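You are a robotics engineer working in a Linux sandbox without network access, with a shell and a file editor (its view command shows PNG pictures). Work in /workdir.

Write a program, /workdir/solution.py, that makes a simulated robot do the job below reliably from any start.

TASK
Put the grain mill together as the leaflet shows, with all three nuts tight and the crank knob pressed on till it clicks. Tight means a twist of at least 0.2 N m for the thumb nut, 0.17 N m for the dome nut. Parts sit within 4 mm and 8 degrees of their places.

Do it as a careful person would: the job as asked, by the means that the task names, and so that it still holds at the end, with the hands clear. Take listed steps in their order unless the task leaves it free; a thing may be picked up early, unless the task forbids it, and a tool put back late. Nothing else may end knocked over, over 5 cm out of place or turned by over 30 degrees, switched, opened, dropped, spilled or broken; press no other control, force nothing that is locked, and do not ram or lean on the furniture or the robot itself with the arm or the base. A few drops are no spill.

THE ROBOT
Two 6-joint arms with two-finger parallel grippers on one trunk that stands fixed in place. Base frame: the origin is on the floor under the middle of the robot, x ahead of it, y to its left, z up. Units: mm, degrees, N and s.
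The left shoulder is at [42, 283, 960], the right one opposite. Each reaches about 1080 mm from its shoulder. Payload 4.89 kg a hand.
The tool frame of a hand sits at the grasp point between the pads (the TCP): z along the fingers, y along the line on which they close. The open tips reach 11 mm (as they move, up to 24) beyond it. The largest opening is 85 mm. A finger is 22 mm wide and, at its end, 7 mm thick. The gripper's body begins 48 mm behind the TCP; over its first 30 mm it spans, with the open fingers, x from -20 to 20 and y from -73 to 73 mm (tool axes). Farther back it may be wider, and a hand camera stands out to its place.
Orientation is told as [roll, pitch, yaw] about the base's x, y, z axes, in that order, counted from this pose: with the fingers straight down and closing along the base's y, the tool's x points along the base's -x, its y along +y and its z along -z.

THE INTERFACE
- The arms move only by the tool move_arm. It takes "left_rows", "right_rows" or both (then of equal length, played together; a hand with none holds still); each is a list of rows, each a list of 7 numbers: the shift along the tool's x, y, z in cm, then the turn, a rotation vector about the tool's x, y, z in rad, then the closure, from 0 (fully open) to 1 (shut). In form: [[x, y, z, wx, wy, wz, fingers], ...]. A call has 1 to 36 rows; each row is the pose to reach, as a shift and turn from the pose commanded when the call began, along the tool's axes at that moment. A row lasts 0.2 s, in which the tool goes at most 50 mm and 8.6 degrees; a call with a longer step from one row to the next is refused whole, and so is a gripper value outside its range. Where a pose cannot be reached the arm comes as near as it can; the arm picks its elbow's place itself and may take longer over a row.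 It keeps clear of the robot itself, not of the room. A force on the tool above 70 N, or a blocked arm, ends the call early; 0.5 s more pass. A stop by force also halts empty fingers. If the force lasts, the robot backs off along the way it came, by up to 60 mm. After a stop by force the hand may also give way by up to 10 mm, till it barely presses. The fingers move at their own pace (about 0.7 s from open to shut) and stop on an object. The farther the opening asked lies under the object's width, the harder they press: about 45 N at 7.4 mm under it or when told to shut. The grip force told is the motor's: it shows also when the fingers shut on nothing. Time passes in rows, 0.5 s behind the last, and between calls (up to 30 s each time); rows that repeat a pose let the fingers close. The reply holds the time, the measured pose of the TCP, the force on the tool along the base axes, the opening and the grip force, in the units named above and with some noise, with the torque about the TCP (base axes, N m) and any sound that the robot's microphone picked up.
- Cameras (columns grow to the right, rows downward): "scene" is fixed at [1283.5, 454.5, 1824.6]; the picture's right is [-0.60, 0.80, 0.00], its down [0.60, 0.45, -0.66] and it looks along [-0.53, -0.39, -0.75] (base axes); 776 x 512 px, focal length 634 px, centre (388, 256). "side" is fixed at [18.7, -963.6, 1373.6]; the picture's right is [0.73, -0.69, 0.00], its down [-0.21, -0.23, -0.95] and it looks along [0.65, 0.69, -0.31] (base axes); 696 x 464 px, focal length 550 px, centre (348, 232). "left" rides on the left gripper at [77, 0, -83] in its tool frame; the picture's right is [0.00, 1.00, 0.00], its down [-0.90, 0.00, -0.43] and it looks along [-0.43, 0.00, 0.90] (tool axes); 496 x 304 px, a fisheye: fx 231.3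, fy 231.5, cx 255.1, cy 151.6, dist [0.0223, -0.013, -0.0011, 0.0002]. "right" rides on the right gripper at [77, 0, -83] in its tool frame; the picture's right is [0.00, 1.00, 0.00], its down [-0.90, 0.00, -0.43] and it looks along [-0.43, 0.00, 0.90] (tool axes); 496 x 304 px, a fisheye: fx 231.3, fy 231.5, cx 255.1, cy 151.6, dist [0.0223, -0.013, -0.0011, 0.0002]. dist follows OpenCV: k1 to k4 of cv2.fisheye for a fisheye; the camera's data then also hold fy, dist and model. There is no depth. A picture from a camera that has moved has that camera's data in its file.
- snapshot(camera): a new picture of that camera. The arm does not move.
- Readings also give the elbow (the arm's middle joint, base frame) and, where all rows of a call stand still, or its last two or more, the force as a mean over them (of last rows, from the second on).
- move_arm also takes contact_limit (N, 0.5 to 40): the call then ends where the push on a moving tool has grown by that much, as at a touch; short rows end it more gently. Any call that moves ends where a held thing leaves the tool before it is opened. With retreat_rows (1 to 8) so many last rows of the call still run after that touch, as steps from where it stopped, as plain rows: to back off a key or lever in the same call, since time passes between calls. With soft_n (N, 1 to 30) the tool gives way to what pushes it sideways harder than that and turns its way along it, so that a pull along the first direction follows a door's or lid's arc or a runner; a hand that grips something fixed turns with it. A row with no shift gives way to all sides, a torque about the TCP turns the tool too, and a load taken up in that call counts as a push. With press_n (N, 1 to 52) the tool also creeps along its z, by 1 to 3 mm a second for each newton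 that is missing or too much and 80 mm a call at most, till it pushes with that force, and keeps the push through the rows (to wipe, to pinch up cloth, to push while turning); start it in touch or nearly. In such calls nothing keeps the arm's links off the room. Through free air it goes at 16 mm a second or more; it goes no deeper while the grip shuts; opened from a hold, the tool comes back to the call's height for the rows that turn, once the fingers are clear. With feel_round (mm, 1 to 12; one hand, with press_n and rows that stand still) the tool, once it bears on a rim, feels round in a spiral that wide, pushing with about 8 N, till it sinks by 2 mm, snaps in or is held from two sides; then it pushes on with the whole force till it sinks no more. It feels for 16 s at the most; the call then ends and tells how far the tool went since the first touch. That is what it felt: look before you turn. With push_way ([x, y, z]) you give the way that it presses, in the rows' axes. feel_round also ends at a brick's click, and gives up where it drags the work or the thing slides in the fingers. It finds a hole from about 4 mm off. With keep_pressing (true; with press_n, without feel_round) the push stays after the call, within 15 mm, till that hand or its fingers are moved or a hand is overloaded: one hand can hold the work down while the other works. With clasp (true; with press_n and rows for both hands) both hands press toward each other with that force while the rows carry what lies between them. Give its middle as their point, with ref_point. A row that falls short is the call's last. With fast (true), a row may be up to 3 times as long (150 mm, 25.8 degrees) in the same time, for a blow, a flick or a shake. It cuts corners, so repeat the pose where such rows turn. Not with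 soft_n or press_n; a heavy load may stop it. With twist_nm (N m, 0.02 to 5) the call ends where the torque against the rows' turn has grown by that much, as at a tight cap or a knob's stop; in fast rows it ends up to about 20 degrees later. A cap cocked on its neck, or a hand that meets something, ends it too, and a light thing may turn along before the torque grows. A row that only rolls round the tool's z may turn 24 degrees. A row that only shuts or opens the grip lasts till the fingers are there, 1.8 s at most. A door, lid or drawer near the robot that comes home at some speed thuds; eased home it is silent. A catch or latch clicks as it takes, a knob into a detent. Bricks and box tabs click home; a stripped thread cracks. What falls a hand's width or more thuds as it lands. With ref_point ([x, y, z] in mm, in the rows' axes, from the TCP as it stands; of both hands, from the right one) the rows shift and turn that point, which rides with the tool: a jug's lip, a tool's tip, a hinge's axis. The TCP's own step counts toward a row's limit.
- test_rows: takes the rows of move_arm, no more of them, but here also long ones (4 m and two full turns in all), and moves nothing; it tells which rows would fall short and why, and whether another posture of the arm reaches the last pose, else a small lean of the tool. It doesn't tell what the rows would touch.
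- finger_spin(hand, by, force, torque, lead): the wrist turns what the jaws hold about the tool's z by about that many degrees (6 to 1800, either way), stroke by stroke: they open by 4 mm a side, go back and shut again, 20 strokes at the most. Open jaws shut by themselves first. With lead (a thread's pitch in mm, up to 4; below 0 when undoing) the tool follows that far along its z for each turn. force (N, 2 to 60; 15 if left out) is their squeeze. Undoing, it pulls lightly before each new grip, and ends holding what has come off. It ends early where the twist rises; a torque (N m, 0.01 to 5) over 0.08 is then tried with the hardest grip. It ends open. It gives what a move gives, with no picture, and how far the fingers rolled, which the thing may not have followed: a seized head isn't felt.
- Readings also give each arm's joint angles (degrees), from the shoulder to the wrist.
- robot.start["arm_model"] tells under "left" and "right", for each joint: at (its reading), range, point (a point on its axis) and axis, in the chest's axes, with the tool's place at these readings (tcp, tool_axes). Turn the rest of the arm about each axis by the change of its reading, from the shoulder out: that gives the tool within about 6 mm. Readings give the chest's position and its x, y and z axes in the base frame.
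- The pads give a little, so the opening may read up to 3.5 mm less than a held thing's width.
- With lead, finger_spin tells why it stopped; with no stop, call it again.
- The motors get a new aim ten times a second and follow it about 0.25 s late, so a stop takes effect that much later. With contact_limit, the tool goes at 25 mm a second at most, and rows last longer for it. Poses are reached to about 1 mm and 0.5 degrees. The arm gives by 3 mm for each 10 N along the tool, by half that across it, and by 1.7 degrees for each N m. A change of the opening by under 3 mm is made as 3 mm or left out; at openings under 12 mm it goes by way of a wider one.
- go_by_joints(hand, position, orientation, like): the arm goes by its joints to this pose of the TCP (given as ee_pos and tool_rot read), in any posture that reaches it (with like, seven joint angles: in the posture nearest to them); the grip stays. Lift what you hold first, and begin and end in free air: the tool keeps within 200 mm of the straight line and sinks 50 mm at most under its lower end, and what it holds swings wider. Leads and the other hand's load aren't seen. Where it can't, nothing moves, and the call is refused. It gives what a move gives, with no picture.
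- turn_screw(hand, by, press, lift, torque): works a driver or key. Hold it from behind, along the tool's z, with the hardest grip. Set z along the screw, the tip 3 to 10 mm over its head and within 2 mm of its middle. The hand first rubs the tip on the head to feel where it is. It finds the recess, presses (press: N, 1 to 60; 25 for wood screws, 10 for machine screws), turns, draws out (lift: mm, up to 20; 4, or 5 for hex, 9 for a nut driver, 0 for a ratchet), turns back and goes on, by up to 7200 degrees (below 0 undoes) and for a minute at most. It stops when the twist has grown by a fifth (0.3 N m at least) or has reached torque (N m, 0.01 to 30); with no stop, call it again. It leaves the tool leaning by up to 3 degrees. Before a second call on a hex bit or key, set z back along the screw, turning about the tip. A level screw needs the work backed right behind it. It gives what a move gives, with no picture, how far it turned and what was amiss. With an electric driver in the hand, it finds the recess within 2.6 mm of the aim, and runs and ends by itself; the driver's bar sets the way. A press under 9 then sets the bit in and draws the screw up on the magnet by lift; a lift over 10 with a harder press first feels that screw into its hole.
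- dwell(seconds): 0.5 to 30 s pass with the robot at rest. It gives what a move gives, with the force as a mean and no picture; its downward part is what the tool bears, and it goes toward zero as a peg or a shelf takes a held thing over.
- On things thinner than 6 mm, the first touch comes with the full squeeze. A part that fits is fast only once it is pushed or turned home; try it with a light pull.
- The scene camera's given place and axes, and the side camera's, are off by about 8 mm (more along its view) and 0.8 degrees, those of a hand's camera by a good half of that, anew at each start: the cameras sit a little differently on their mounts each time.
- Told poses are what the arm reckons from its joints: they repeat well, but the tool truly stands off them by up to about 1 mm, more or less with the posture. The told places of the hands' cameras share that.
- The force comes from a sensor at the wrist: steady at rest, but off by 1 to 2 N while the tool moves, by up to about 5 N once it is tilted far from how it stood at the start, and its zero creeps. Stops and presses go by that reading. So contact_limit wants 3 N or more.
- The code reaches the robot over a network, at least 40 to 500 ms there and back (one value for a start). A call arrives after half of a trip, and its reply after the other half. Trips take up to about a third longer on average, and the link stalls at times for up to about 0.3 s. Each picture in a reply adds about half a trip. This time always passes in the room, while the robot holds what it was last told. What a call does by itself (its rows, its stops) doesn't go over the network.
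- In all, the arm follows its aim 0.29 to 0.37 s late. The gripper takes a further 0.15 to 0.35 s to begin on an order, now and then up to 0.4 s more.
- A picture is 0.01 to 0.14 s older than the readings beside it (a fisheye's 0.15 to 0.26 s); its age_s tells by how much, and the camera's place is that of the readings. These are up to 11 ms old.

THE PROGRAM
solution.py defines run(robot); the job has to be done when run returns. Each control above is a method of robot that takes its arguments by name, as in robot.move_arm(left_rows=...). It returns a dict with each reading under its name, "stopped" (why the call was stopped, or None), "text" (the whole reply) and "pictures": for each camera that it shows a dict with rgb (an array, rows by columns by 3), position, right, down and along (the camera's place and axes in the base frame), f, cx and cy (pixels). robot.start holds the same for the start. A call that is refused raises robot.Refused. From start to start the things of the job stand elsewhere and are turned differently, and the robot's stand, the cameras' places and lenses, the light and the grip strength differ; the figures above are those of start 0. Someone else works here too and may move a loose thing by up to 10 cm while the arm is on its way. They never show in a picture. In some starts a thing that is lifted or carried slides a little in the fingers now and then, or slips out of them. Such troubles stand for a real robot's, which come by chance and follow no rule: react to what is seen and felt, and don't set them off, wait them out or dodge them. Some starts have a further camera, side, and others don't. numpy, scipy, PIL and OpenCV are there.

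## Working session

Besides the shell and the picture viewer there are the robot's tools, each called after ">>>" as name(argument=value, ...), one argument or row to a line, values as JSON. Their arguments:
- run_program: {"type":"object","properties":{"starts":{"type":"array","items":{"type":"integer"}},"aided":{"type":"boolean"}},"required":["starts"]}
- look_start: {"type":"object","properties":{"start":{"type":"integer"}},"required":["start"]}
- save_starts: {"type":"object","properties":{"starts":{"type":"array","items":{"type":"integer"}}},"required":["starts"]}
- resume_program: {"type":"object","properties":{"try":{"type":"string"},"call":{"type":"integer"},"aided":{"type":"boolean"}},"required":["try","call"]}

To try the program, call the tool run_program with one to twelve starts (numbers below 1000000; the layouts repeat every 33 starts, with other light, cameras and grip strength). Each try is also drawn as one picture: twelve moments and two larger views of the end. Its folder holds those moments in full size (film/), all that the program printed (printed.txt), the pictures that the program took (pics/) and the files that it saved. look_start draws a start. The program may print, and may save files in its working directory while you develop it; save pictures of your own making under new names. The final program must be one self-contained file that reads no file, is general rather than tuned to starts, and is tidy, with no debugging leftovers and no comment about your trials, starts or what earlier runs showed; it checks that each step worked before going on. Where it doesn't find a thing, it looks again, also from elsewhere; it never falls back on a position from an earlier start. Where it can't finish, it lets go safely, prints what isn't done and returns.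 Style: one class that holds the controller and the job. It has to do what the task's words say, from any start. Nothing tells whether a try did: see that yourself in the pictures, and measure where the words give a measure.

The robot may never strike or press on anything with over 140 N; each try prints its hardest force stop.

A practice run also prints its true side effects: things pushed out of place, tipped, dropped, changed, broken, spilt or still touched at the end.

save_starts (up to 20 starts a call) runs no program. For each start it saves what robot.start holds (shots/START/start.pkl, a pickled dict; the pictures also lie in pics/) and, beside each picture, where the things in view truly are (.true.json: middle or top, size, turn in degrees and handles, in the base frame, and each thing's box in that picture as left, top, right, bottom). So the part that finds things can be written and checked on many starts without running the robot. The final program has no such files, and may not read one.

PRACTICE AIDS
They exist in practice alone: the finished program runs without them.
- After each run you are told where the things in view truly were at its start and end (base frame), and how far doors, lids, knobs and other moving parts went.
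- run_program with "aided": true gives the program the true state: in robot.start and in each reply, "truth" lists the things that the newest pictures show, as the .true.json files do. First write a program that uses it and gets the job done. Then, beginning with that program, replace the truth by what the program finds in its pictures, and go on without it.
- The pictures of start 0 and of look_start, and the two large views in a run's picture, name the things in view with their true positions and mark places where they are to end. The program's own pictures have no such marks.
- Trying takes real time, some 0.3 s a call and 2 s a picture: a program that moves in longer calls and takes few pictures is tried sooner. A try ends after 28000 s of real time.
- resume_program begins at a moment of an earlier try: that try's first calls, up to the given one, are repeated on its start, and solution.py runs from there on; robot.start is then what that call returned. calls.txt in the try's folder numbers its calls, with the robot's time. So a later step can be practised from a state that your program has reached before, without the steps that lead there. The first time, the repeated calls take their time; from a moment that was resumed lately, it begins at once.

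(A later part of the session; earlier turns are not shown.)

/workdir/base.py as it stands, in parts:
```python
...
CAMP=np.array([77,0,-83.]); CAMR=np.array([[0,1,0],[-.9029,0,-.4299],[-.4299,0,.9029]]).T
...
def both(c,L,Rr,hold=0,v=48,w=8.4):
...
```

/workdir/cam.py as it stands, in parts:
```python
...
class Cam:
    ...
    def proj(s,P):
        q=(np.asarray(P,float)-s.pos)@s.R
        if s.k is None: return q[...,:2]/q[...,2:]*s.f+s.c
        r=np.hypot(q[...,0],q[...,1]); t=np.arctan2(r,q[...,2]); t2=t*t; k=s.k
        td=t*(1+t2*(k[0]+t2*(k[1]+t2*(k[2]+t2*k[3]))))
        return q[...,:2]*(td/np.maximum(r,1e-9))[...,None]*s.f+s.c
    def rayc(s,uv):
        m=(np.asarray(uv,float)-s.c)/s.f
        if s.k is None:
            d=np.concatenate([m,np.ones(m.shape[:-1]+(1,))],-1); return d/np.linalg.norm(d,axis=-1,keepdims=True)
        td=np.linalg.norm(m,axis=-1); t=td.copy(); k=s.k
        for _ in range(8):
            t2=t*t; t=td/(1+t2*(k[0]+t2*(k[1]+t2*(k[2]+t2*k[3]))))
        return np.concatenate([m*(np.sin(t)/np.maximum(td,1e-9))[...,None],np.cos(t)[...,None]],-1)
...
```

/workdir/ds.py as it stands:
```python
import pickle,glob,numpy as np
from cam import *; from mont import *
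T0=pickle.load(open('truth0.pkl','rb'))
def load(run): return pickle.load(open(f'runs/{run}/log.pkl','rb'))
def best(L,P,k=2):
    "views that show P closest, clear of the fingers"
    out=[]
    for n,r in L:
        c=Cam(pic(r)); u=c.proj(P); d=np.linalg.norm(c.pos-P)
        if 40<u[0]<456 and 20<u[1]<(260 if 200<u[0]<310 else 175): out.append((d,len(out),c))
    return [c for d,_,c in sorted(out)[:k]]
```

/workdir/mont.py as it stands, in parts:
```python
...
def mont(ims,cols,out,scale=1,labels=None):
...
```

View /tmp/a.png

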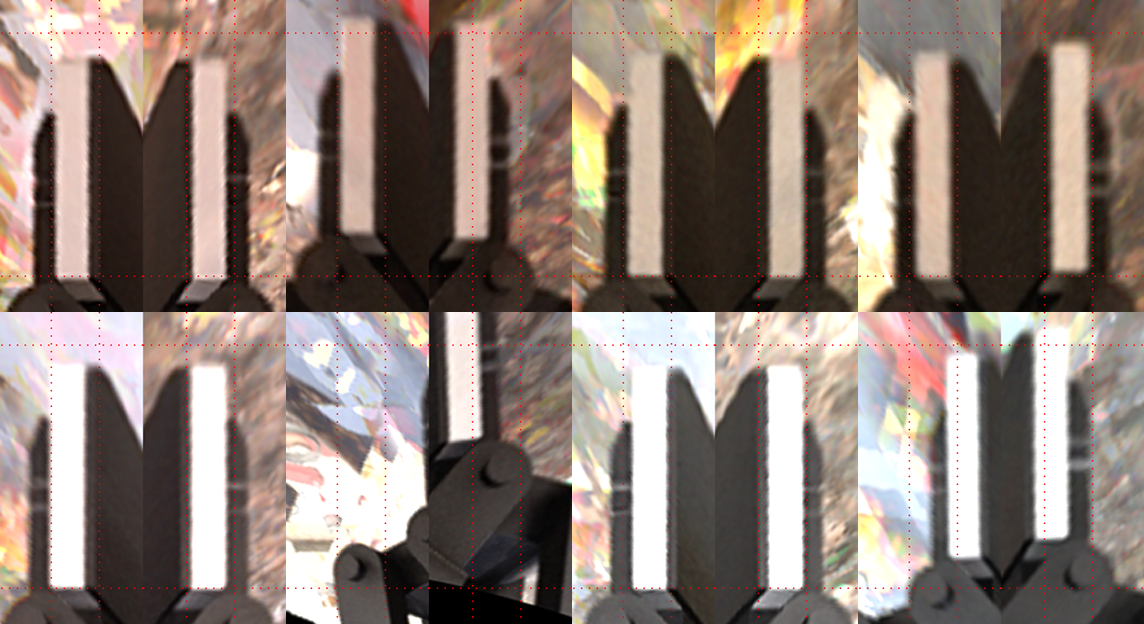

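View /tmp/b.png

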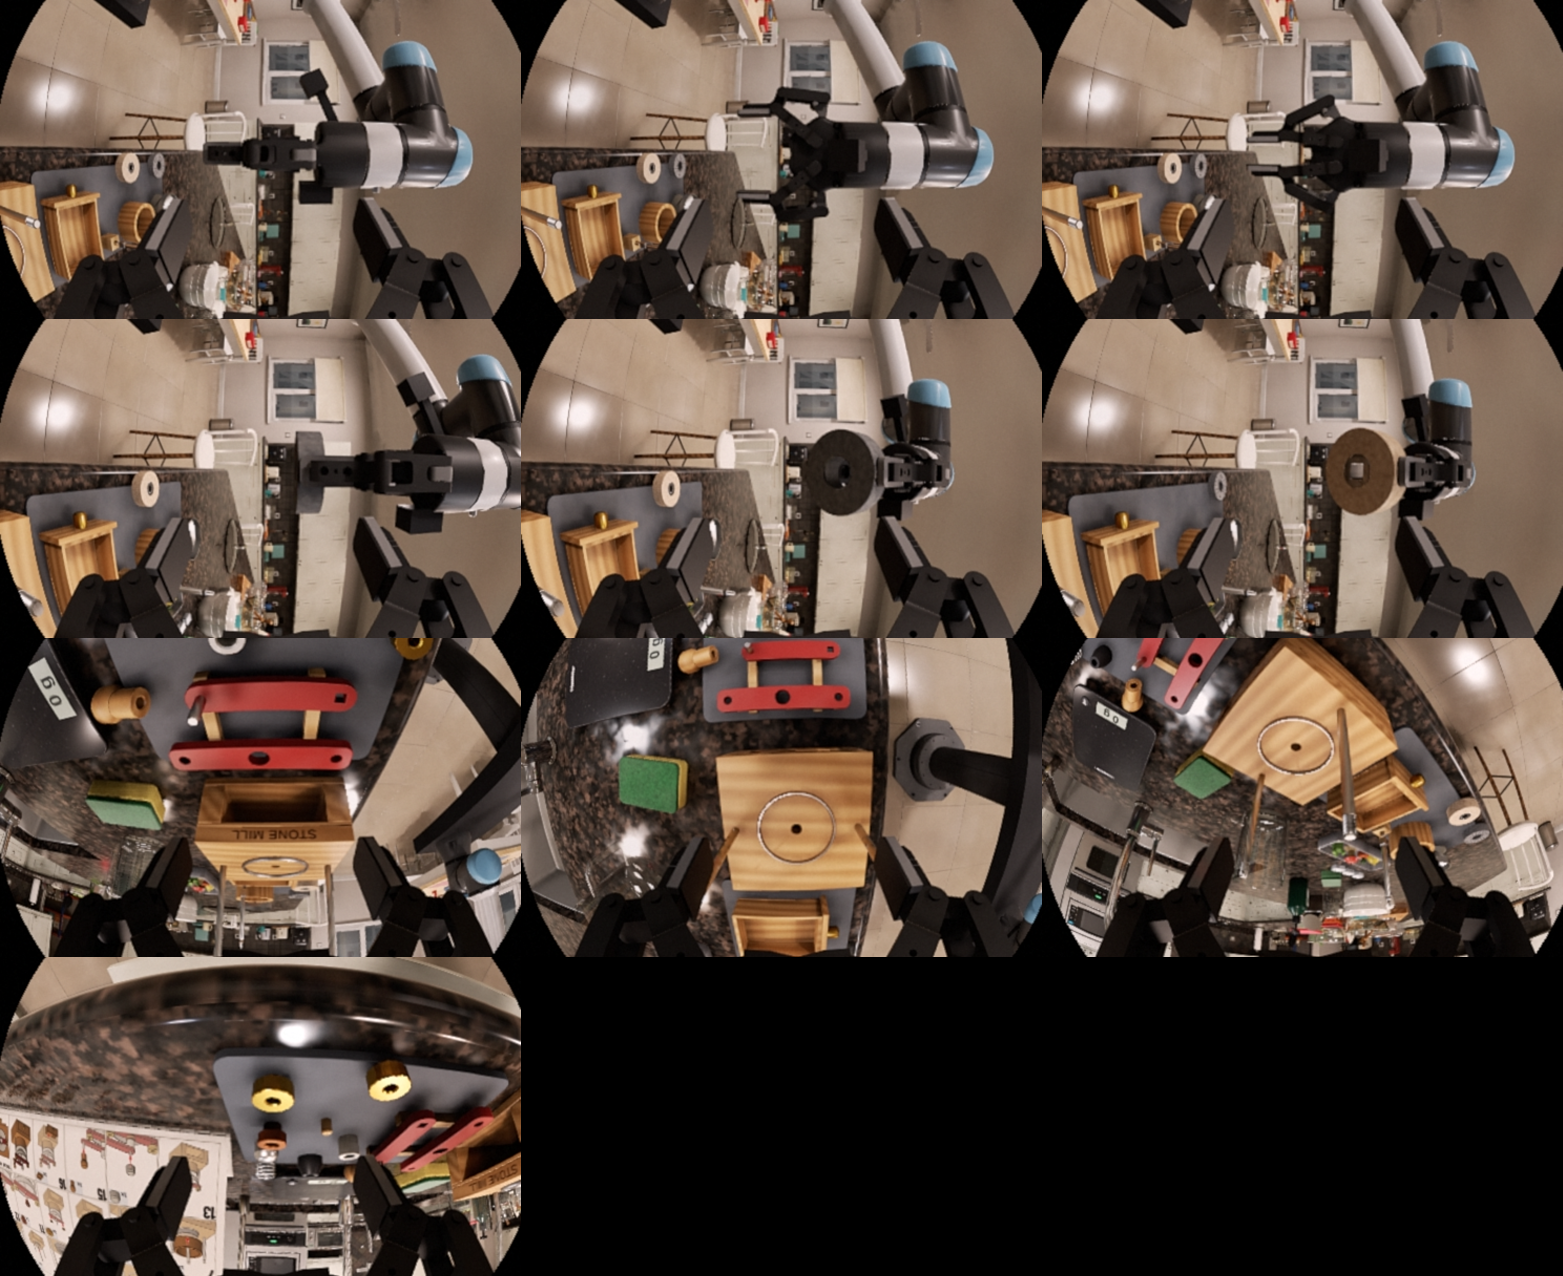

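```bash
cd /workdir; cat > calib.py <<'E'
import numpy as np, cv2
from cam import Cam
from base import CAMP,CAMR
from scipy.spatial.transform import Rotation as Rot
def fingermask():
    m=np.full((304,496),255,np.uint8)
    cv2.fillPoly(m,[np.array([(135,172),(190,172),(200,225),(200,280),(310,280),(310,225),(318,172),(374,172),(412,225),(470,250),(496,304),(0,304),(40,250),(98,225)])],0)
    yy,xx=np.mgrid[:304,:496]; m[np.hypot(xx-252,yy-151)>238]=0
    return m
FM=fingermask()
def corrected(p,x):
    c=Cam(p); return Cam(p,c.pos+c.R@x[:3],c.R@Rot.from_rotvec(x[3:6]/1000).as_matrix())
def toolcam(p,x): return Cam(p,CAMP+CAMR@x[:3],CAMR@Rot.from_rotvec(x[3:6]/1000).as_matrix())
PADY,PADZ=46.7,-26.5
def padmarks(pics,x):
    c=toolcam(pics[0],x); g=np.median([p['rgb'].mean(2) for p in pics],0).astype(np.float32)
    out=[]; s=.2
    z,y=np.meshgrid(np.arange(-44,20,s),np.arange(28,66,s),indexing='ij')
    t=np.zeros((160,45),np.float32); t[15:,10:35]=1
    for sg in(-1,1):
        Q=np.stack([11+0*y,sg*y,z],-1); uv=c.proj(Q).astype(np.float32)
        im=cv2.remap(g,uv[...,0],uv[...,1],cv2.INTER_CUBIC)
        m=cv2.matchTemplate(im,t,cv2.TM_CCOEFF_NORMED); i,j=np.unravel_index(m.argmax(),m.shape); i+=15; j+=22
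        def half(pr,k,step):
            lo=pr[k+step*8:k+step*25:step].min() if k+step*25>=0 else pr[:k].min(); hi=pr[k]; mid=(lo+hi)/2
            while pr[k+step]>mid: k+=step
            return k+step*(pr[k]-mid)/(pr[k]-pr[k+step])
        for di in(25,110):
            pr=im[i+di-15:i+di+15].mean(0); yc=(half(pr,j,1)+half(pr,j,-1))/2
            out.append((1,sg*PADY,c.rayc(c.proj([11,sg*(28+yc*s),-44+(i+di)*s]))))
        pr=im[:,j-4:j+5].mean(1); zc=half(pr,i+10,-1)
        out.append((2,PADZ,c.rayc(c.proj([11,sg*(28+j*s),-44+zc*s]))))
    return out
def padres(marks,x):
    o=CAMP+CAMR@x[:3]; Q=CAMR@Rot.from_rotvec(x[3:6]/1000).as_matrix(); e=[]
    for ax,val,d in marks:
        d=Q@d; e.append((o+d*(11-o[0])/d[0])[ax]-val)
    return np.array(e)
def calibrate(pics,Z=915.,verbose=False,wpad=5,wz=1):
    x=np.zeros(7); S=1.0
    gx,gy=np.meshgrid(np.arange(480,1100,S),np.arange(-600,900,S),indexing='ij')
    marks=padmarks(pics,x)
    prior=np.diag([1/3,1/3,1/6]+[1/8]*3+[wz])**2
    def jac(f,x):
        e=f(x); return e,np.array([(f(x+np.eye(7)[k]*.1)-e)*10 for k in range(7)]).T
    for _ in range(2):
        e,J=jac(lambda x:padres(marks,x)*wpad,x); x=x-np.linalg.solve(J.T@J+prior,J.T@e+prior@x)
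    marks=padmarks(pics,x)
    for it,rad in enumerate((9,3)):
        G=np.stack([gx,gy,np.full_like(gx,Z+x[6])],-1)
        cams=[corrected(p,x) for p in pics]; maps=[]
        for c in cams:
            uv=c.proj(G).astype(np.float32)
            g=np.sqrt(c.rgb.astype(np.float32).mean(2))
            im=cv2.remap(g,uv[...,0],uv[...,1],cv2.INTER_CUBIC); ok=cv2.remap(FM,uv[...,0],uv[...,1],cv2.INTER_NEAREST)>0
            d=G-c.pos; ok&=(np.hypot(d[...,0],d[...,1])<1.3*-d[...,2])
            im=cv2.GaussianBlur(im,(0,0),1.0)-cv2.GaussianBlur(im,(0,0),4)
            maps.append((im,cv2.erode(ok.astype(np.uint8),np.ones((29,29)))>0))
        M=[]; h=12
        for i in range(len(cams)):
            for j in range(i):
                if np.linalg.norm(cams[i].pos-cams[j].pos)<60: continue
                (a,ma),(b,mb)=maps[i],maps[j]; both=ma&mb
                for u,v in np.argwhere(both[32:-32:16,32:-32:16])*16+32:
                    t=a[u-h:u+h+1,v-h:v+h+1]
                    s=cv2.matchTemplate(b[u-h-rad:u+h+rad+1,v-h-rad:v+h+rad+1],t,cv2.TM_CCOEFF_NORMED)
                    k,l=np.unravel_index(s.argmax(),s.shape)
                    if s[k,l]<0.75 or min(k,l)==0 or max(k,l)==2*rad: continue
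                    cu=2*s[k,l]-s[k-1,l]-s[k+1,l]; cv=2*s[k,l]-s[k,l-1]-s[k,l+1]
                    if min(cu,cv)<0.04: continue
                    off=np.array([k-rad+(s[k+1,l]-s[k-1,l])/2/cu,l-rad+(s[k,l+1]-s[k,l-1])/2/cv,0])*S
                    M.append((i,j,cams[i].rayc(cams[i].proj(G[u,v])),cams[j].rayc(cams[j].proj(G[u,v]+off))))
        told=[Cam(p) for p in pics]; P=np.array([c.pos for c in told]); Rs=np.array([c.R for c in told])
        I=np.array([m[0] for m in M]); J=np.array([m[1] for m in M]); A=np.array([m[2] for m in M]); B=np.array([m[3] for m in M])
        pair=I*100+J; cnt=np.array([(pair==k).sum() for k in pair])
        def res(x):
            Q=Rot.from_rotvec(x[3:6]/1000).as_matrix()
            def hit(I,A):
                o=P[I]+Rs[I]@x[:3]; d=np.einsum('nij,nj->ni',Rs[I],A@Q.T); return o+d*((Z+x[6]-o[:,2])/d[:,2])[:,None]
            return (hit(I,A)-hit(J,B))[:,:2].ravel()
        for fs in (4,2,1,1,1,1):
            e,Jm=jac(res,x); w=np.repeat(np.minimum(1,25/cnt)/(1+(e.reshape(-1,2)**2).sum(1)/fs**2)**2,2)
            ep,Jp=jac(lambda x:padres(marks,x)*wpad,x)
            x=x-np.linalg.solve(Jm.T@(Jm*w[:,None])+Jp.T@Jp+prior,Jm.T@(e*w)+Jp.T@ep+prior@x)
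        e=res(x).reshape(-1,2); n=np.linalg.norm(e,axis=1)
        if verbose and it==1:
            print(len(M),np.round(x,2),'med',np.round(np.median(n),2),'inl',(n<1).sum(),'pads',np.round(padres(marks,x),2))
            if verbose>1:
                for k in np.unique(pair):
                    m=(pair==k)&(n<2.5)
                    if m.sum()>8: print('   ',k,m.sum(),np.round(np.median(e[m],0),2),np.round(e[m].std(0),2))
    return x
E
cat > t.py <<'E'
from ds import *; from calib import *; from base import *
np.set_printoptions(suppress=True,linewidth=200)
CAL={}; o=[]
for s in (0,2,32,15):
    L=load(f'007_start{s}')
    for h in('left','right'):
        Rr=[r for n,r in L if h in r['pictures'] and n in('survey','close')]
        P=[pic(r) for r in Rr]; P=P[:2]+P[5:]
        print(s,h); calibrate(P,verbose=1,wpad=.3,wz=3); CAL[s,h]=calibrate(P,verbose=1+(s==2))
pickle.dump(CAL,open('cal007.pkl','wb'))
E
python3 t.py
```

```text
0 left
925 [2.03 1.51 1.07 1.31 5.52 2.13 0.35] med 0.27 inl 870 pads [-0.4  -0.41  1.03  0.2   0.19  0.7 ]
925 [2.05 2.1  0.51 2.51 5.55 2.36 1.02] med 0.26 inl 873 pads [-0.24 -0.26  0.18  0.05  0.06 -0.19]
0 right
96 [-2.08  1.04 -1.9  -4.42 -2.87  4.05 -0.03] med 0.4 inl 63 pads [-0.65 -0.66 -0.27  0.31  0.27 -0.36]
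92 [-1.92  1.29 -0.87 -3.86 -3.03  3.09 -0.53] med 0.41 inl 63 pads [-0.02 -0.05 -0.02  0.04  0.    0.01]
2 left
502 [-1.6  -1.33  2.87  1.76  0.26  9.03  0.24] med 0.34 inl 482 pads [ 0.04  0.01 -1.87  0.29  0.26  0.54]
499 [-1.71 -1.05  2.6   2.25  0.53  9.12  0.65] med 0.34 inl 485 pads [ 0.01 -0.01 -0.11  0.12  0.09  0.07]
    100 25 [0.04 0.23] [0.41 0.23]
    301 30 [ 0.01 -0.24] [0.33 0.18]
    302 55 [-0.15  0.22] [0.22 0.17]
    401 44 [0.12 0.11] [0.25 0.4 ]
    402 31 [-0.14  0.29] [0.25 0.18]
    403 54 [0.19 0.17] [0.18 0.25]
    501 53 [0.15 0.06] [0.27 0.32]
    502 65 [ 0.31 -0.02] [0.23 0.18]
    503 59 [ 0.24 -0.03] [0.18 0.28]
    504 70 [ 0.06 -0.22] [0.38 0.24]
2 right
168 [-1.09 -1.15 -6.76 -1.35  1.2  -1.54 -0.12] med 0.41 inl 121 pads [-0.86 -0.88 -1.37  0.45  0.46  0.43]
168 [-0.72 -0.37 -6.05  0.97  0.85  0.46 -0.54] med 0.52 inl 118 pads [-0.11 -0.13  0.    0.06  0.11  0.01]
    100 14 [ 1.26 -0.46] [0.86 0.56]
    200 61 [ 0.32 -0.06] [0.55 0.56]
    300 19 [0.23 0.22] [0.57 0.64]
    400 20 [0.13 0.5 ] [0.23 0.3 ]
    401 18 [-0.26  0.27] [0.42 0.33]
    501 18 [ 0.81 -0.07] [0.95 0.83]
32 left
465 [ 0.82  0.77  6.86  0.52 -0.57  0.65  0.36] med 0.39 inl 422 pads [0.6  0.51 0.52 0.83 0.8  0.76]
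462 [0.34 1.22 6.53 1.15 0.43 1.63 1.24] med 0.42 inl 422 pads [ 0.32  0.25 -0.05  0.21  0.22  0.04]
32 right
110 [ 2.03  2.81 11.71 -5.74  0.23 -6.66  0.09] med 0.6 inl 67 pads [-3.39 -3.5   2.42  3.52  3.58  2.71]
84 [ 2.05  6.01 14.25 -7.05 -0.48 -4.46 -0.54] med 0.49 inl 61 pads [ 0.03 -0.03 -0.05  0.    0.05  0.01]
15 left
901 [-3.68  2.71  8.47 -1.37 -0.05 -6.97  0.24] med 0.29 inl 877 pads [-0.11 -0.14  0.82  0.4   0.37  0.68]
902 [-3.75  3.23  8.05 -0.38  0.14 -6.34  0.98] med 0.3 inl 875 pads [-0.03 -0.07  0.11  0.1   0.09 -0.11]
15 right
90 [ 1.82  3.2  -3.81  0.69  0.87  3.41 -0.03] med 0.31 inl 74 pads [-0.35 -0.42 -0.6  -0.01  0.01 -0.51]
91 [ 2.02  3.09 -3.01  0.78  0.69  3.55 -0.71] med 0.35 inl 75 pads [ 0.   -0.06 -0.05 -0.    0.02  0.03]
```

```bash
cd /workdir; cat >> ds.py <<'E'
from base import CAMP,CAMR
def epic(r):
    h=list(r['pictures'])[0]; p=dict(pic(r)); R=Cam(p).R@CAMR.T
    ee=r['ee'][h] if isinstance(r['ee'],dict) else r['ee']
    p['position']=ee[0]+R@CAMP
    return p
E
sed -i 's/np.arange(-44,20,s),np.arange(28,66,s)/np.arange(-44,24,s),np.arange(28,68,s)/' calib.py
cat > t.py <<'E'
from ds import *; from calib import *; from base import *
np.set_printoptions(suppress=True,linewidth=200)
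CAL={}; o=[]
for s in (0,2,32,15):
    L=load(f'007_start{s}')
    for h in('left','right'):
        Rr=[r for n,r in L if h in r['pictures'] and n in('survey','close')]
        P=[epic(r) for r in Rr]; P=P[:2]+P[5:]
        print(s,h,np.round([pic(r)['position']-epic(r)['position'] for r in Rr][::2],1).tolist()); CAL[s,h]=calibrate(P,verbose=1)
pickle.dump(CAL,open('cal007.pkl','wb'))
# geometry planes
L=load('007_start0')
def plane(c,o,u,v,ur,vr,s=.25,gain=1.):
    a,b=np.meshgrid(np.arange(*ur,s),np.arange(vr[1],vr[0],-s))
    uv=c.proj(np.array(o)+a[...,None]*np.array(u)+b[...,None]*np.array(v)).astype(np.float32)
    im=cv2.remap(c.rgb,uv[...,0],uv[...,1],cv2.INTER_CUBIC)[...,::-1]
    im=np.ascontiguousarray((255*(im/255.)**(1/gain)).astype(np.uint8))
    st=10 if s<.4 else 20
    for x in range(int(np.ceil(ur[0]/st))*st,ur[1],st):
        for y in range(int(np.ceil(vr[0]/st))*st,vr[1],st):
            cv2.circle(im,(int(round((x-ur[0])/s)),int(round((vr[1]-y)/s))),1,(0,255,0) if x and y else (0,0,255),-1)
    return im
o=[]
for k,(n,r) in enumerate([(n,r) for n,r in L if n=='grip']):
    c=corrected(epic(r),CAL[0,'right']); p,R=r['ee']['left']
    o.append(plane(c,p,R[:,0] if k==0 else R[:,1],-R[:,2],(-90,110) if k==0 else (-90,90),(-30,290),.6,1.8)); print(r['open'])
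cv2.imwrite('/tmp/a.png',np.hstack(o))
E
python3 t.py
```

```text
0 left [[0.8, -0.3, 0.9], [1.2, -0.2, 1.0], [0.9, -0.2, 1.0], [1.0, -0.4, 0.8], [0.8, -0.7, 1.1]]
936 [ 2.16  2.14  0.58  2.54  5.26  1.33 -0.29] med 0.28 inl 911 pads [-0.03 -0.06  0.09  0.15  0.14 -0.15]
0 right [[0.2, 0.1, -0.3], [0.4, -0.2, -0.1], [0.4, -0.2, -0.5], [0.5, -0.0, -0.2], [0.0, 0.2, -0.4]]
93 [-1.97  1.31 -0.85 -3.74 -2.6   3.17 -0.34] med 0.35 inl 62 pads [-0.02 -0.04  0.    0.02 -0.01 -0.01]
2 left [[0.5, 0.3, 0.6], [0.4, 0.5, 0.8], [-0.3, 0.2, 1.5], [0.3, 0.5, 1.0], [0.4, 0.3, 0.9]]
495 [-1.64 -0.97  2.75  2.39  0.19  9.01 -0.35] med 0.27 inl 480 pads [ 0.14  0.12 -0.12  0.07  0.04  0.1 ]
2 right [[-0.0, 0.0, -0.2], [-0.2, -0.1, -0.7], [0.0, 0.4, -0.3], [0.1, 0.2, -0.2], [-0.1, 0.1, -0.1]]
167 [-0.7  -0.34 -5.91  0.7   0.17 -0.49 -0.05] med 0.46 inl 124 pads [-0.02 -0.06 -0.06  0.    0.03  0.09]
32 left [[0.2, -0.7, 1.1], [0.1, -0.4, 1.2], [0.4, -0.7, 0.6], [-0.0, -0.5, 0.9], [-0.4, -0.6, 0.7]]
455 [0.28 1.16 6.5  0.24 0.5  1.97 0.43] med 0.54 inl 413 pads [ 0.23  0.18 -0.07  0.15  0.15 -0.02]
32 right [[0.5, -0.1, -0.3], [-0.2, -0.2, -1.4], [-0.0, 0.0, -0.5], [0.1, -0.1, -0.4], [0.0, -0.4, -0.5]]
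87 [ 2.05  5.92 14.28 -8.15 -0.98 -5.19 -0.26] med 0.41 inl 64 pads [ 0.03 -0.04 -0.09  0.02  0.04  0.07]
15 left [[0.9, 0.3, 0.8], [1.0, 0.8, 1.0], [0.7, 0.5, 1.2], [0.6, 0.3, 1.0], [0.7, 0.1, 1.2]]
903 [-3.48  3.3   8.13  0.13 -0.65 -5.61 -0.44] med 0.36 inl 879 pads [ 0.17  0.12  0.14  0.18  0.18 -0.12]
15 right [[0.2, 0.2, -0.1], [-0.4, -0.4, -0.6], [0.5, 0.2, -0.4], [0.3, 0.4, -0.3], [0.4, -0.1, -0.3]]
90 [ 2.15  3.08 -2.97  0.48 -0.14  3.65 -0.37] med 0.35 inl 75 pads [ 0.06 -0.02 -0.06  0.01  0.02  0.05]
{'left': 85.3, 'right': 85.3}
{'left': 85.3, 'right': 85.3}
{'left': 47.2, 'right': 85.3}
{'left': 24.4, 'right': 85.3}
{'left': 0.0, 'right': 85.3}
```

View /tmp/a.png

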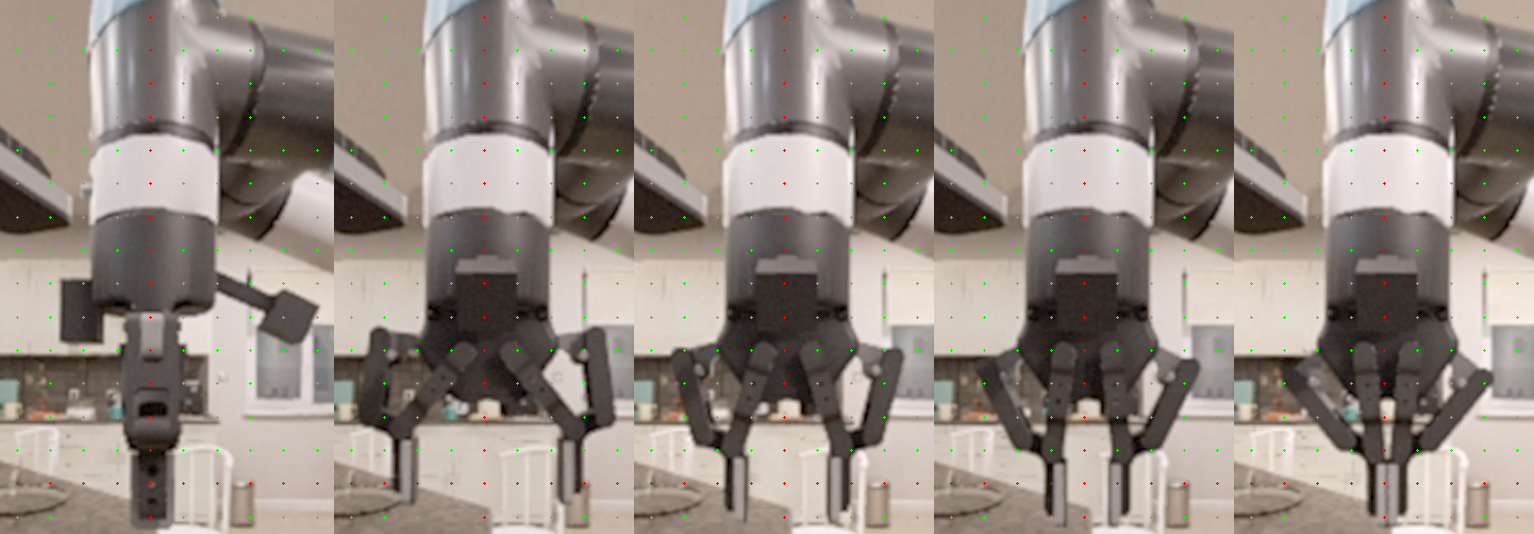

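```bash
cd /workdir; cat >> ds.py <<'E'
def plane(c,o,u,v,ur,vr,s=.25,gain=1.,st=10):
    a,b=np.meshgrid(np.arange(*ur,s),np.arange(vr[1],vr[0],-s))
    uv=c.proj(np.array(o)+a[...,None]*np.array(u)+b[...,None]*np.array(v)).astype(np.float32)
    im=cv2.remap(c.rgb,uv[...,0],uv[...,1],cv2.INTER_CUBIC)[...,::-1]
    im=np.ascontiguousarray((255*(im/255.)**(1/gain)).astype(np.uint8))
    for x in range(int(np.ceil(ur[0]/st))*st,ur[1],st):
        for y in range(int(np.ceil(vr[0]/st))*st,vr[1],st):
            cv2.circle(im,(int(round((x-ur[0])/s)),int(round((vr[1]-y)/s))),1,(0,255,0) if x and y else (0,0,255),-1)
    return im
def side(c,o,ur,vr,s=.25,gain=1.,st=10):
    d=np.array(o,float)-c.pos; u=np.cross(d,[0,0,1]); u/=np.linalg.norm(u)
    return plane(c,o,u,[0,0,1],ur,vr,s,gain,st)
def hcat(o):
    h=max(i.shape[0] for i in o); return np.hstack([np.pad(i,((0,h-i.shape[0]),(0,2),(0,0))) for i in o])
def vcat(o):
    w=max(i.shape[1] for i in o); return np.vstack([np.pad(i,((0,2),(0,w-i.shape[1]),(0,0))) for i in o])
E
cat > t.py <<'E'
from ds import *; from calib import *
CAL=pickle.load(open('cal007.pkl','rb'))
L=load('007_start0'); cams={}
for n,r in L:
    h=list(r['pictures'])[0]; cams.setdefault(n,[]).append(corrected(epic(r),CAL[0,h]))
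for n,r in load('004_start0'):
    h=list(r['pictures'])[0]; p=dict(pic(r)); p['position']=np.array(p['position'])-([.9,-.3,1] if h=='left' else [.3,0,-.3]); cams.setdefault('o'+n,[]).append(corrected(p,CAL[0,h]))
pickle.dump(cams,open('cams0.pkl','wb'))
a=np.radians(1); ux=np.array([np.cos(a),np.sin(a),0]); uy=np.array([-np.sin(a),np.cos(a),0]); B=np.array([737,-28.5,915])
b=cams['body']
o1=[plane(b[0],B-75*uy,ux,[0,0,1],(-85,85),(-5,90),.3,1.5),plane(b[1],B+[0,0,72],ux,uy,(-85,85),(-85,85),.4),plane(cams['obody'][0],B+[0,0,72],ux,uy,(-85,85),(-85,85),.4)]
o2=[side(b[2],B-64*ux,(-20,20),(60,205),.25),side(cams['ospindle'][0],[810,255,923],(-20,20),(-5,185),.3),side(cams['ocasing'][0],[810,255,923],(-20,20),(-5,185),.3),side(cams['mill spindle pre'][0],[810,255,923],(-20,20),(125,185),.12),
 vcat([plane(cams['otray'][0],[751,150,965],[1,0,0],[0,1,0],(-90,90),(-65,65),.4),side(cams['obed'][0],[792,485,923],(-70,70),(-25,85),.4)])]
cv2.imwrite('/tmp/a.png',vcat([hcat(o1),hcat(o2)]))
E
python3 t.py
```

```text
(no output)
```

View /tmp/a.png

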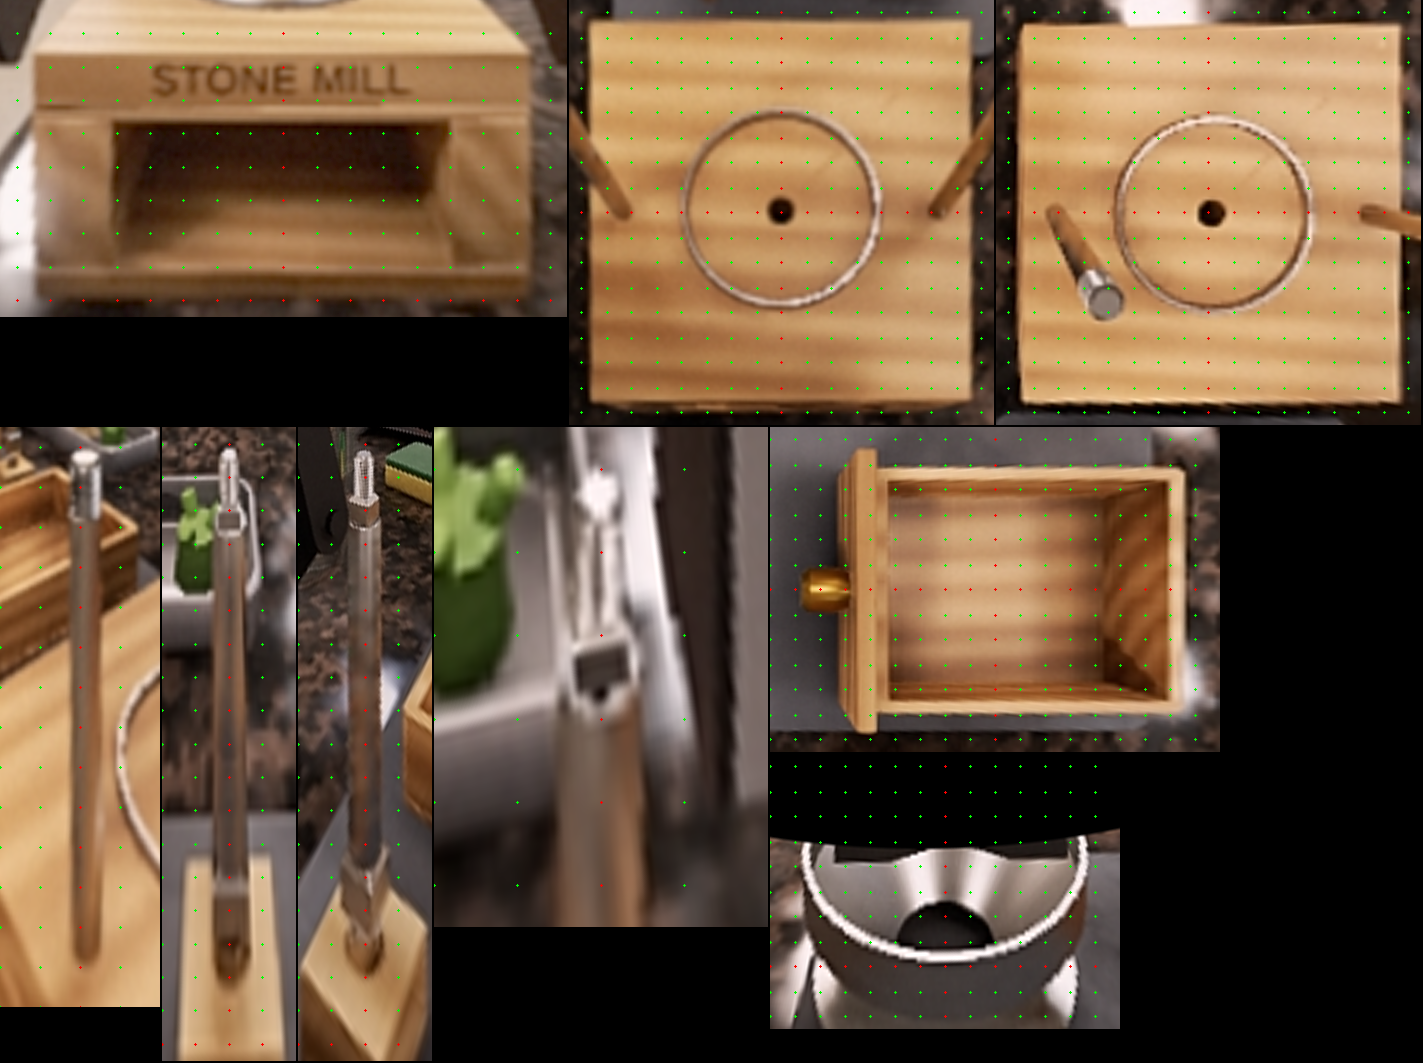

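```bash
mkdir -p /workdir/src; cd /workdir
cat > t.py <<'E'
from ds import *; from base import *
np.set_printoptions(suppress=True,precision=1,linewidth=200)
def ik(h,p,R):
    s=1 if h=='left' else -1
    w=p-242*R[:,2]-[60,420*s,960]
    rho=np.hypot(w[0],w[1]); az=np.arctan2(w[1],w[0])+s*np.arcsin(OFF/rho)
    f=np.array([np.cos(az),np.sin(az),0]); n=np.array([-f[1],f[0],0])
    a=np.cross(R[:,2],n); sn=np.linalg.norm(a); a/=sn
    w1=w-100*a; r,z=w1@f,w1[2]; d=np.hypot(r,z)
    el=np.degrees(np.arccos(np.clip((d*d-425**2-392**2)/(2*425*392),-1,1)))
    q7=np.degrees(np.arctan2(s*a@R[:,1]*-1,-a@R[:,0]))
    return np.degrees(-s*az),d,el,np.degrees(np.arccos(R[:,2]@n*s)),q7,np.degrees(np.arctan2(a[2],a@f))
OFF=133.3
for n,r in load('007_start0')[:24:2]+load('007_start0')[-4:]:
    for h in('left','right'): print(h,np.array(ik(h,*r['ee'][h])),r['joints'][h])
m=pickle.load(open('shots/0/start.pkl','rb'))['arm_model']['left']; P=np.array(m['point'])
print([np.linalg.norm(P[i+1]-P[i]) for i in range(6)], (P[6]-P[0])@np.array(m['axis'][1]))
E
python3 t.py
```

```text
left [  3.7 638.2  77.3  90.    3.7   0. ] [3.6, 10.6, 0.0, 77.4, 87.9, 90.0, 3.6]
right [  3.8 638.7  77.2  89.9   3.7  -0. ] [3.7, 10.6, 0.0, 77.3, 87.9, 90.1, 3.6]
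left [ -9.2 690.9  64.6  75.2 -83.8  -1.7] [-9.2, 21.0, 0.0, 64.6, 84.0, 104.8, -84.0]
right [  8.5 756.1  44.6 105.   83.2  -1.8] [8.5, 34.3, 0.0, 44.6, 77.1, 75.0, 83.1]
left [-10.1 761.4  42.6  75.9 -50.4 -13.4] [-10.2, 34.2, 0.0, 42.5, 63.4, 104.1, -50.4]
right [  9.1 816.    5.8 104.4  52.4 -12.4] [9.1, 55.1, 0.0, 4.9, 47.6, 75.6, 52.4]
left [-10.7 767.1  40.3  77.6 -43.4 -14.8] [-10.7, 35.2, 0.0, 40.4, 60.9, 102.5, -43.5]
right [  9.3 817.    0.  103.8  48.6 -13. ] [9.3, 56.4, 0.0, 2.3, 45.6, 76.2, 48.5]
left [-11.2 772.3  38.1  79.4 -37.1 -14.1] [-11.3, 34.7, 0.0, 38.2, 58.7, 100.6, -37.2]
right [  9.5 817.    0.  103.   46.  -12.7] [9.5, 56.4, 0.0, 1.2, 44.9, 76.9, 46.0]
left [-22.  662.5  71.7  90.2 -22.1  -0.2] [-22.1, 28.7, 0.0, 71.7, 100.2, 89.8, -22.1]
right [ -0.6 599.7  85.6  89.9  -0.3  -0.1] [-0.6, 21.2, 0.0, 85.6, 106.8, 90.1, -0.4]
left [-19.6 743.6  49.   90.2 -19.6  -0.2] [-19.6, 42.6, 0.0, 49.0, 91.4, 89.8, -19.7]
right [  1.  711.   59.1  89.9   1.3  -0.1] [1.0, 38.3, 0.0, 59.1, 97.3, 90.1, 1.2]
left [-19.6 742.8  49.3  90.3  60.7   0.1] [-19.6, 42.5, 0.0, 49.3, 91.8, 89.7, 60.7]
right [  1.  710.6  59.2  89.9 -78.9  -0. ] [1.0, 38.3, 0.0, 59.2, 97.4, 90.1, -79.0]
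left [-19.5 743.7  48.9  90.1 -99.4  -0.1] [-19.5, 42.6, 0.0, 49.0, 91.5, 89.9, -99.5]
right [  1.  712.1  58.8  90.   81.2  -0.2] [1.0, 38.5, 0.0, 58.8, 97.1, 90.1, 81.1]
left [ 15.  728.2  54.   90.2  15.2   0.1] [15.0, 19.3, 0.0, 54.0, 73.4, 89.8, 15.1]
right [  2.9 816.7   2.9 158.3 -79.6 -79.4] [2.8, 55.1, 0.0, 3.2, -21.2, 21.8, -79.7]
left [ 15.  727.7  54.1  90.3 105.    0.2] [15.0, 19.2, 0.0, 54.2, 73.6, 89.7, 105.0]
right [  2.8 816.4   4.4 158.2 -79.8 -79.7] [2.8, 54.4, 0.0, 4.6, -20.6, 21.9, -79.8]
left [ 15.  727.7  54.1  90.3 105.    0.2] [15.0, 19.2, 0.0, 54.2, 73.6, 89.7, 105.0]
right [  2.8 816.4   4.4 158.2 -79.8 -79.7] [2.8, 54.4, 0.0, 4.6, -20.6, 21.9, -79.8]
left [-15.7 630.8  79.   90.2 -15.4  -0.1] [-15.7, -3.3, 0.0, 79.0, 75.7, 89.8, -15.5]
right [ -3.2 633.3  78.4 121.7 -92.4  -0.3] [-3.3, 25.8, 0.0, 78.4, 103.7, 58.3, -92.6]
left [-15.6 630.9  79.   90.2 -15.3  -0.1] [-15.7, -3.3, 0.0, 79.0, 75.7, 89.8, -15.4]
right [ 21.2 784.5  32.5  79.5 -67.6  -3. ] [21.1, 43.7, 0.0, 32.6, 73.2, 100.5, -67.6]
left [-15.6 630.9  79.   90.2 -15.3  -0.1] [-15.7, -3.3, 0.0, 79.0, 75.7, 89.8, -15.4]
right [ 16.2 605.7  84.4 101.  -25.8  26.6] [16.1, 15.3, 0.0, 84.4, 126.3, 79.0, -25.9]
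left [-15.6 630.9  79.   90.2 -15.3  -0.1] [-15.7, -3.3, 0.0, 79.0, 75.7, 89.8, -15.4]
right [ -4.3 401.6 121.3  90.   -4.1  36.8] [-4.4, 9.2, 0.0, 121.3, 167.4, 89.9, -4.1]
[np.float64(138.01858570496947), np.float64(0.0), np.float64(444.7182591259325), np.float64(392.0237875435622), np.float64(127.0292092394501), np.float64(141.4739552002417)] -133.93028
```

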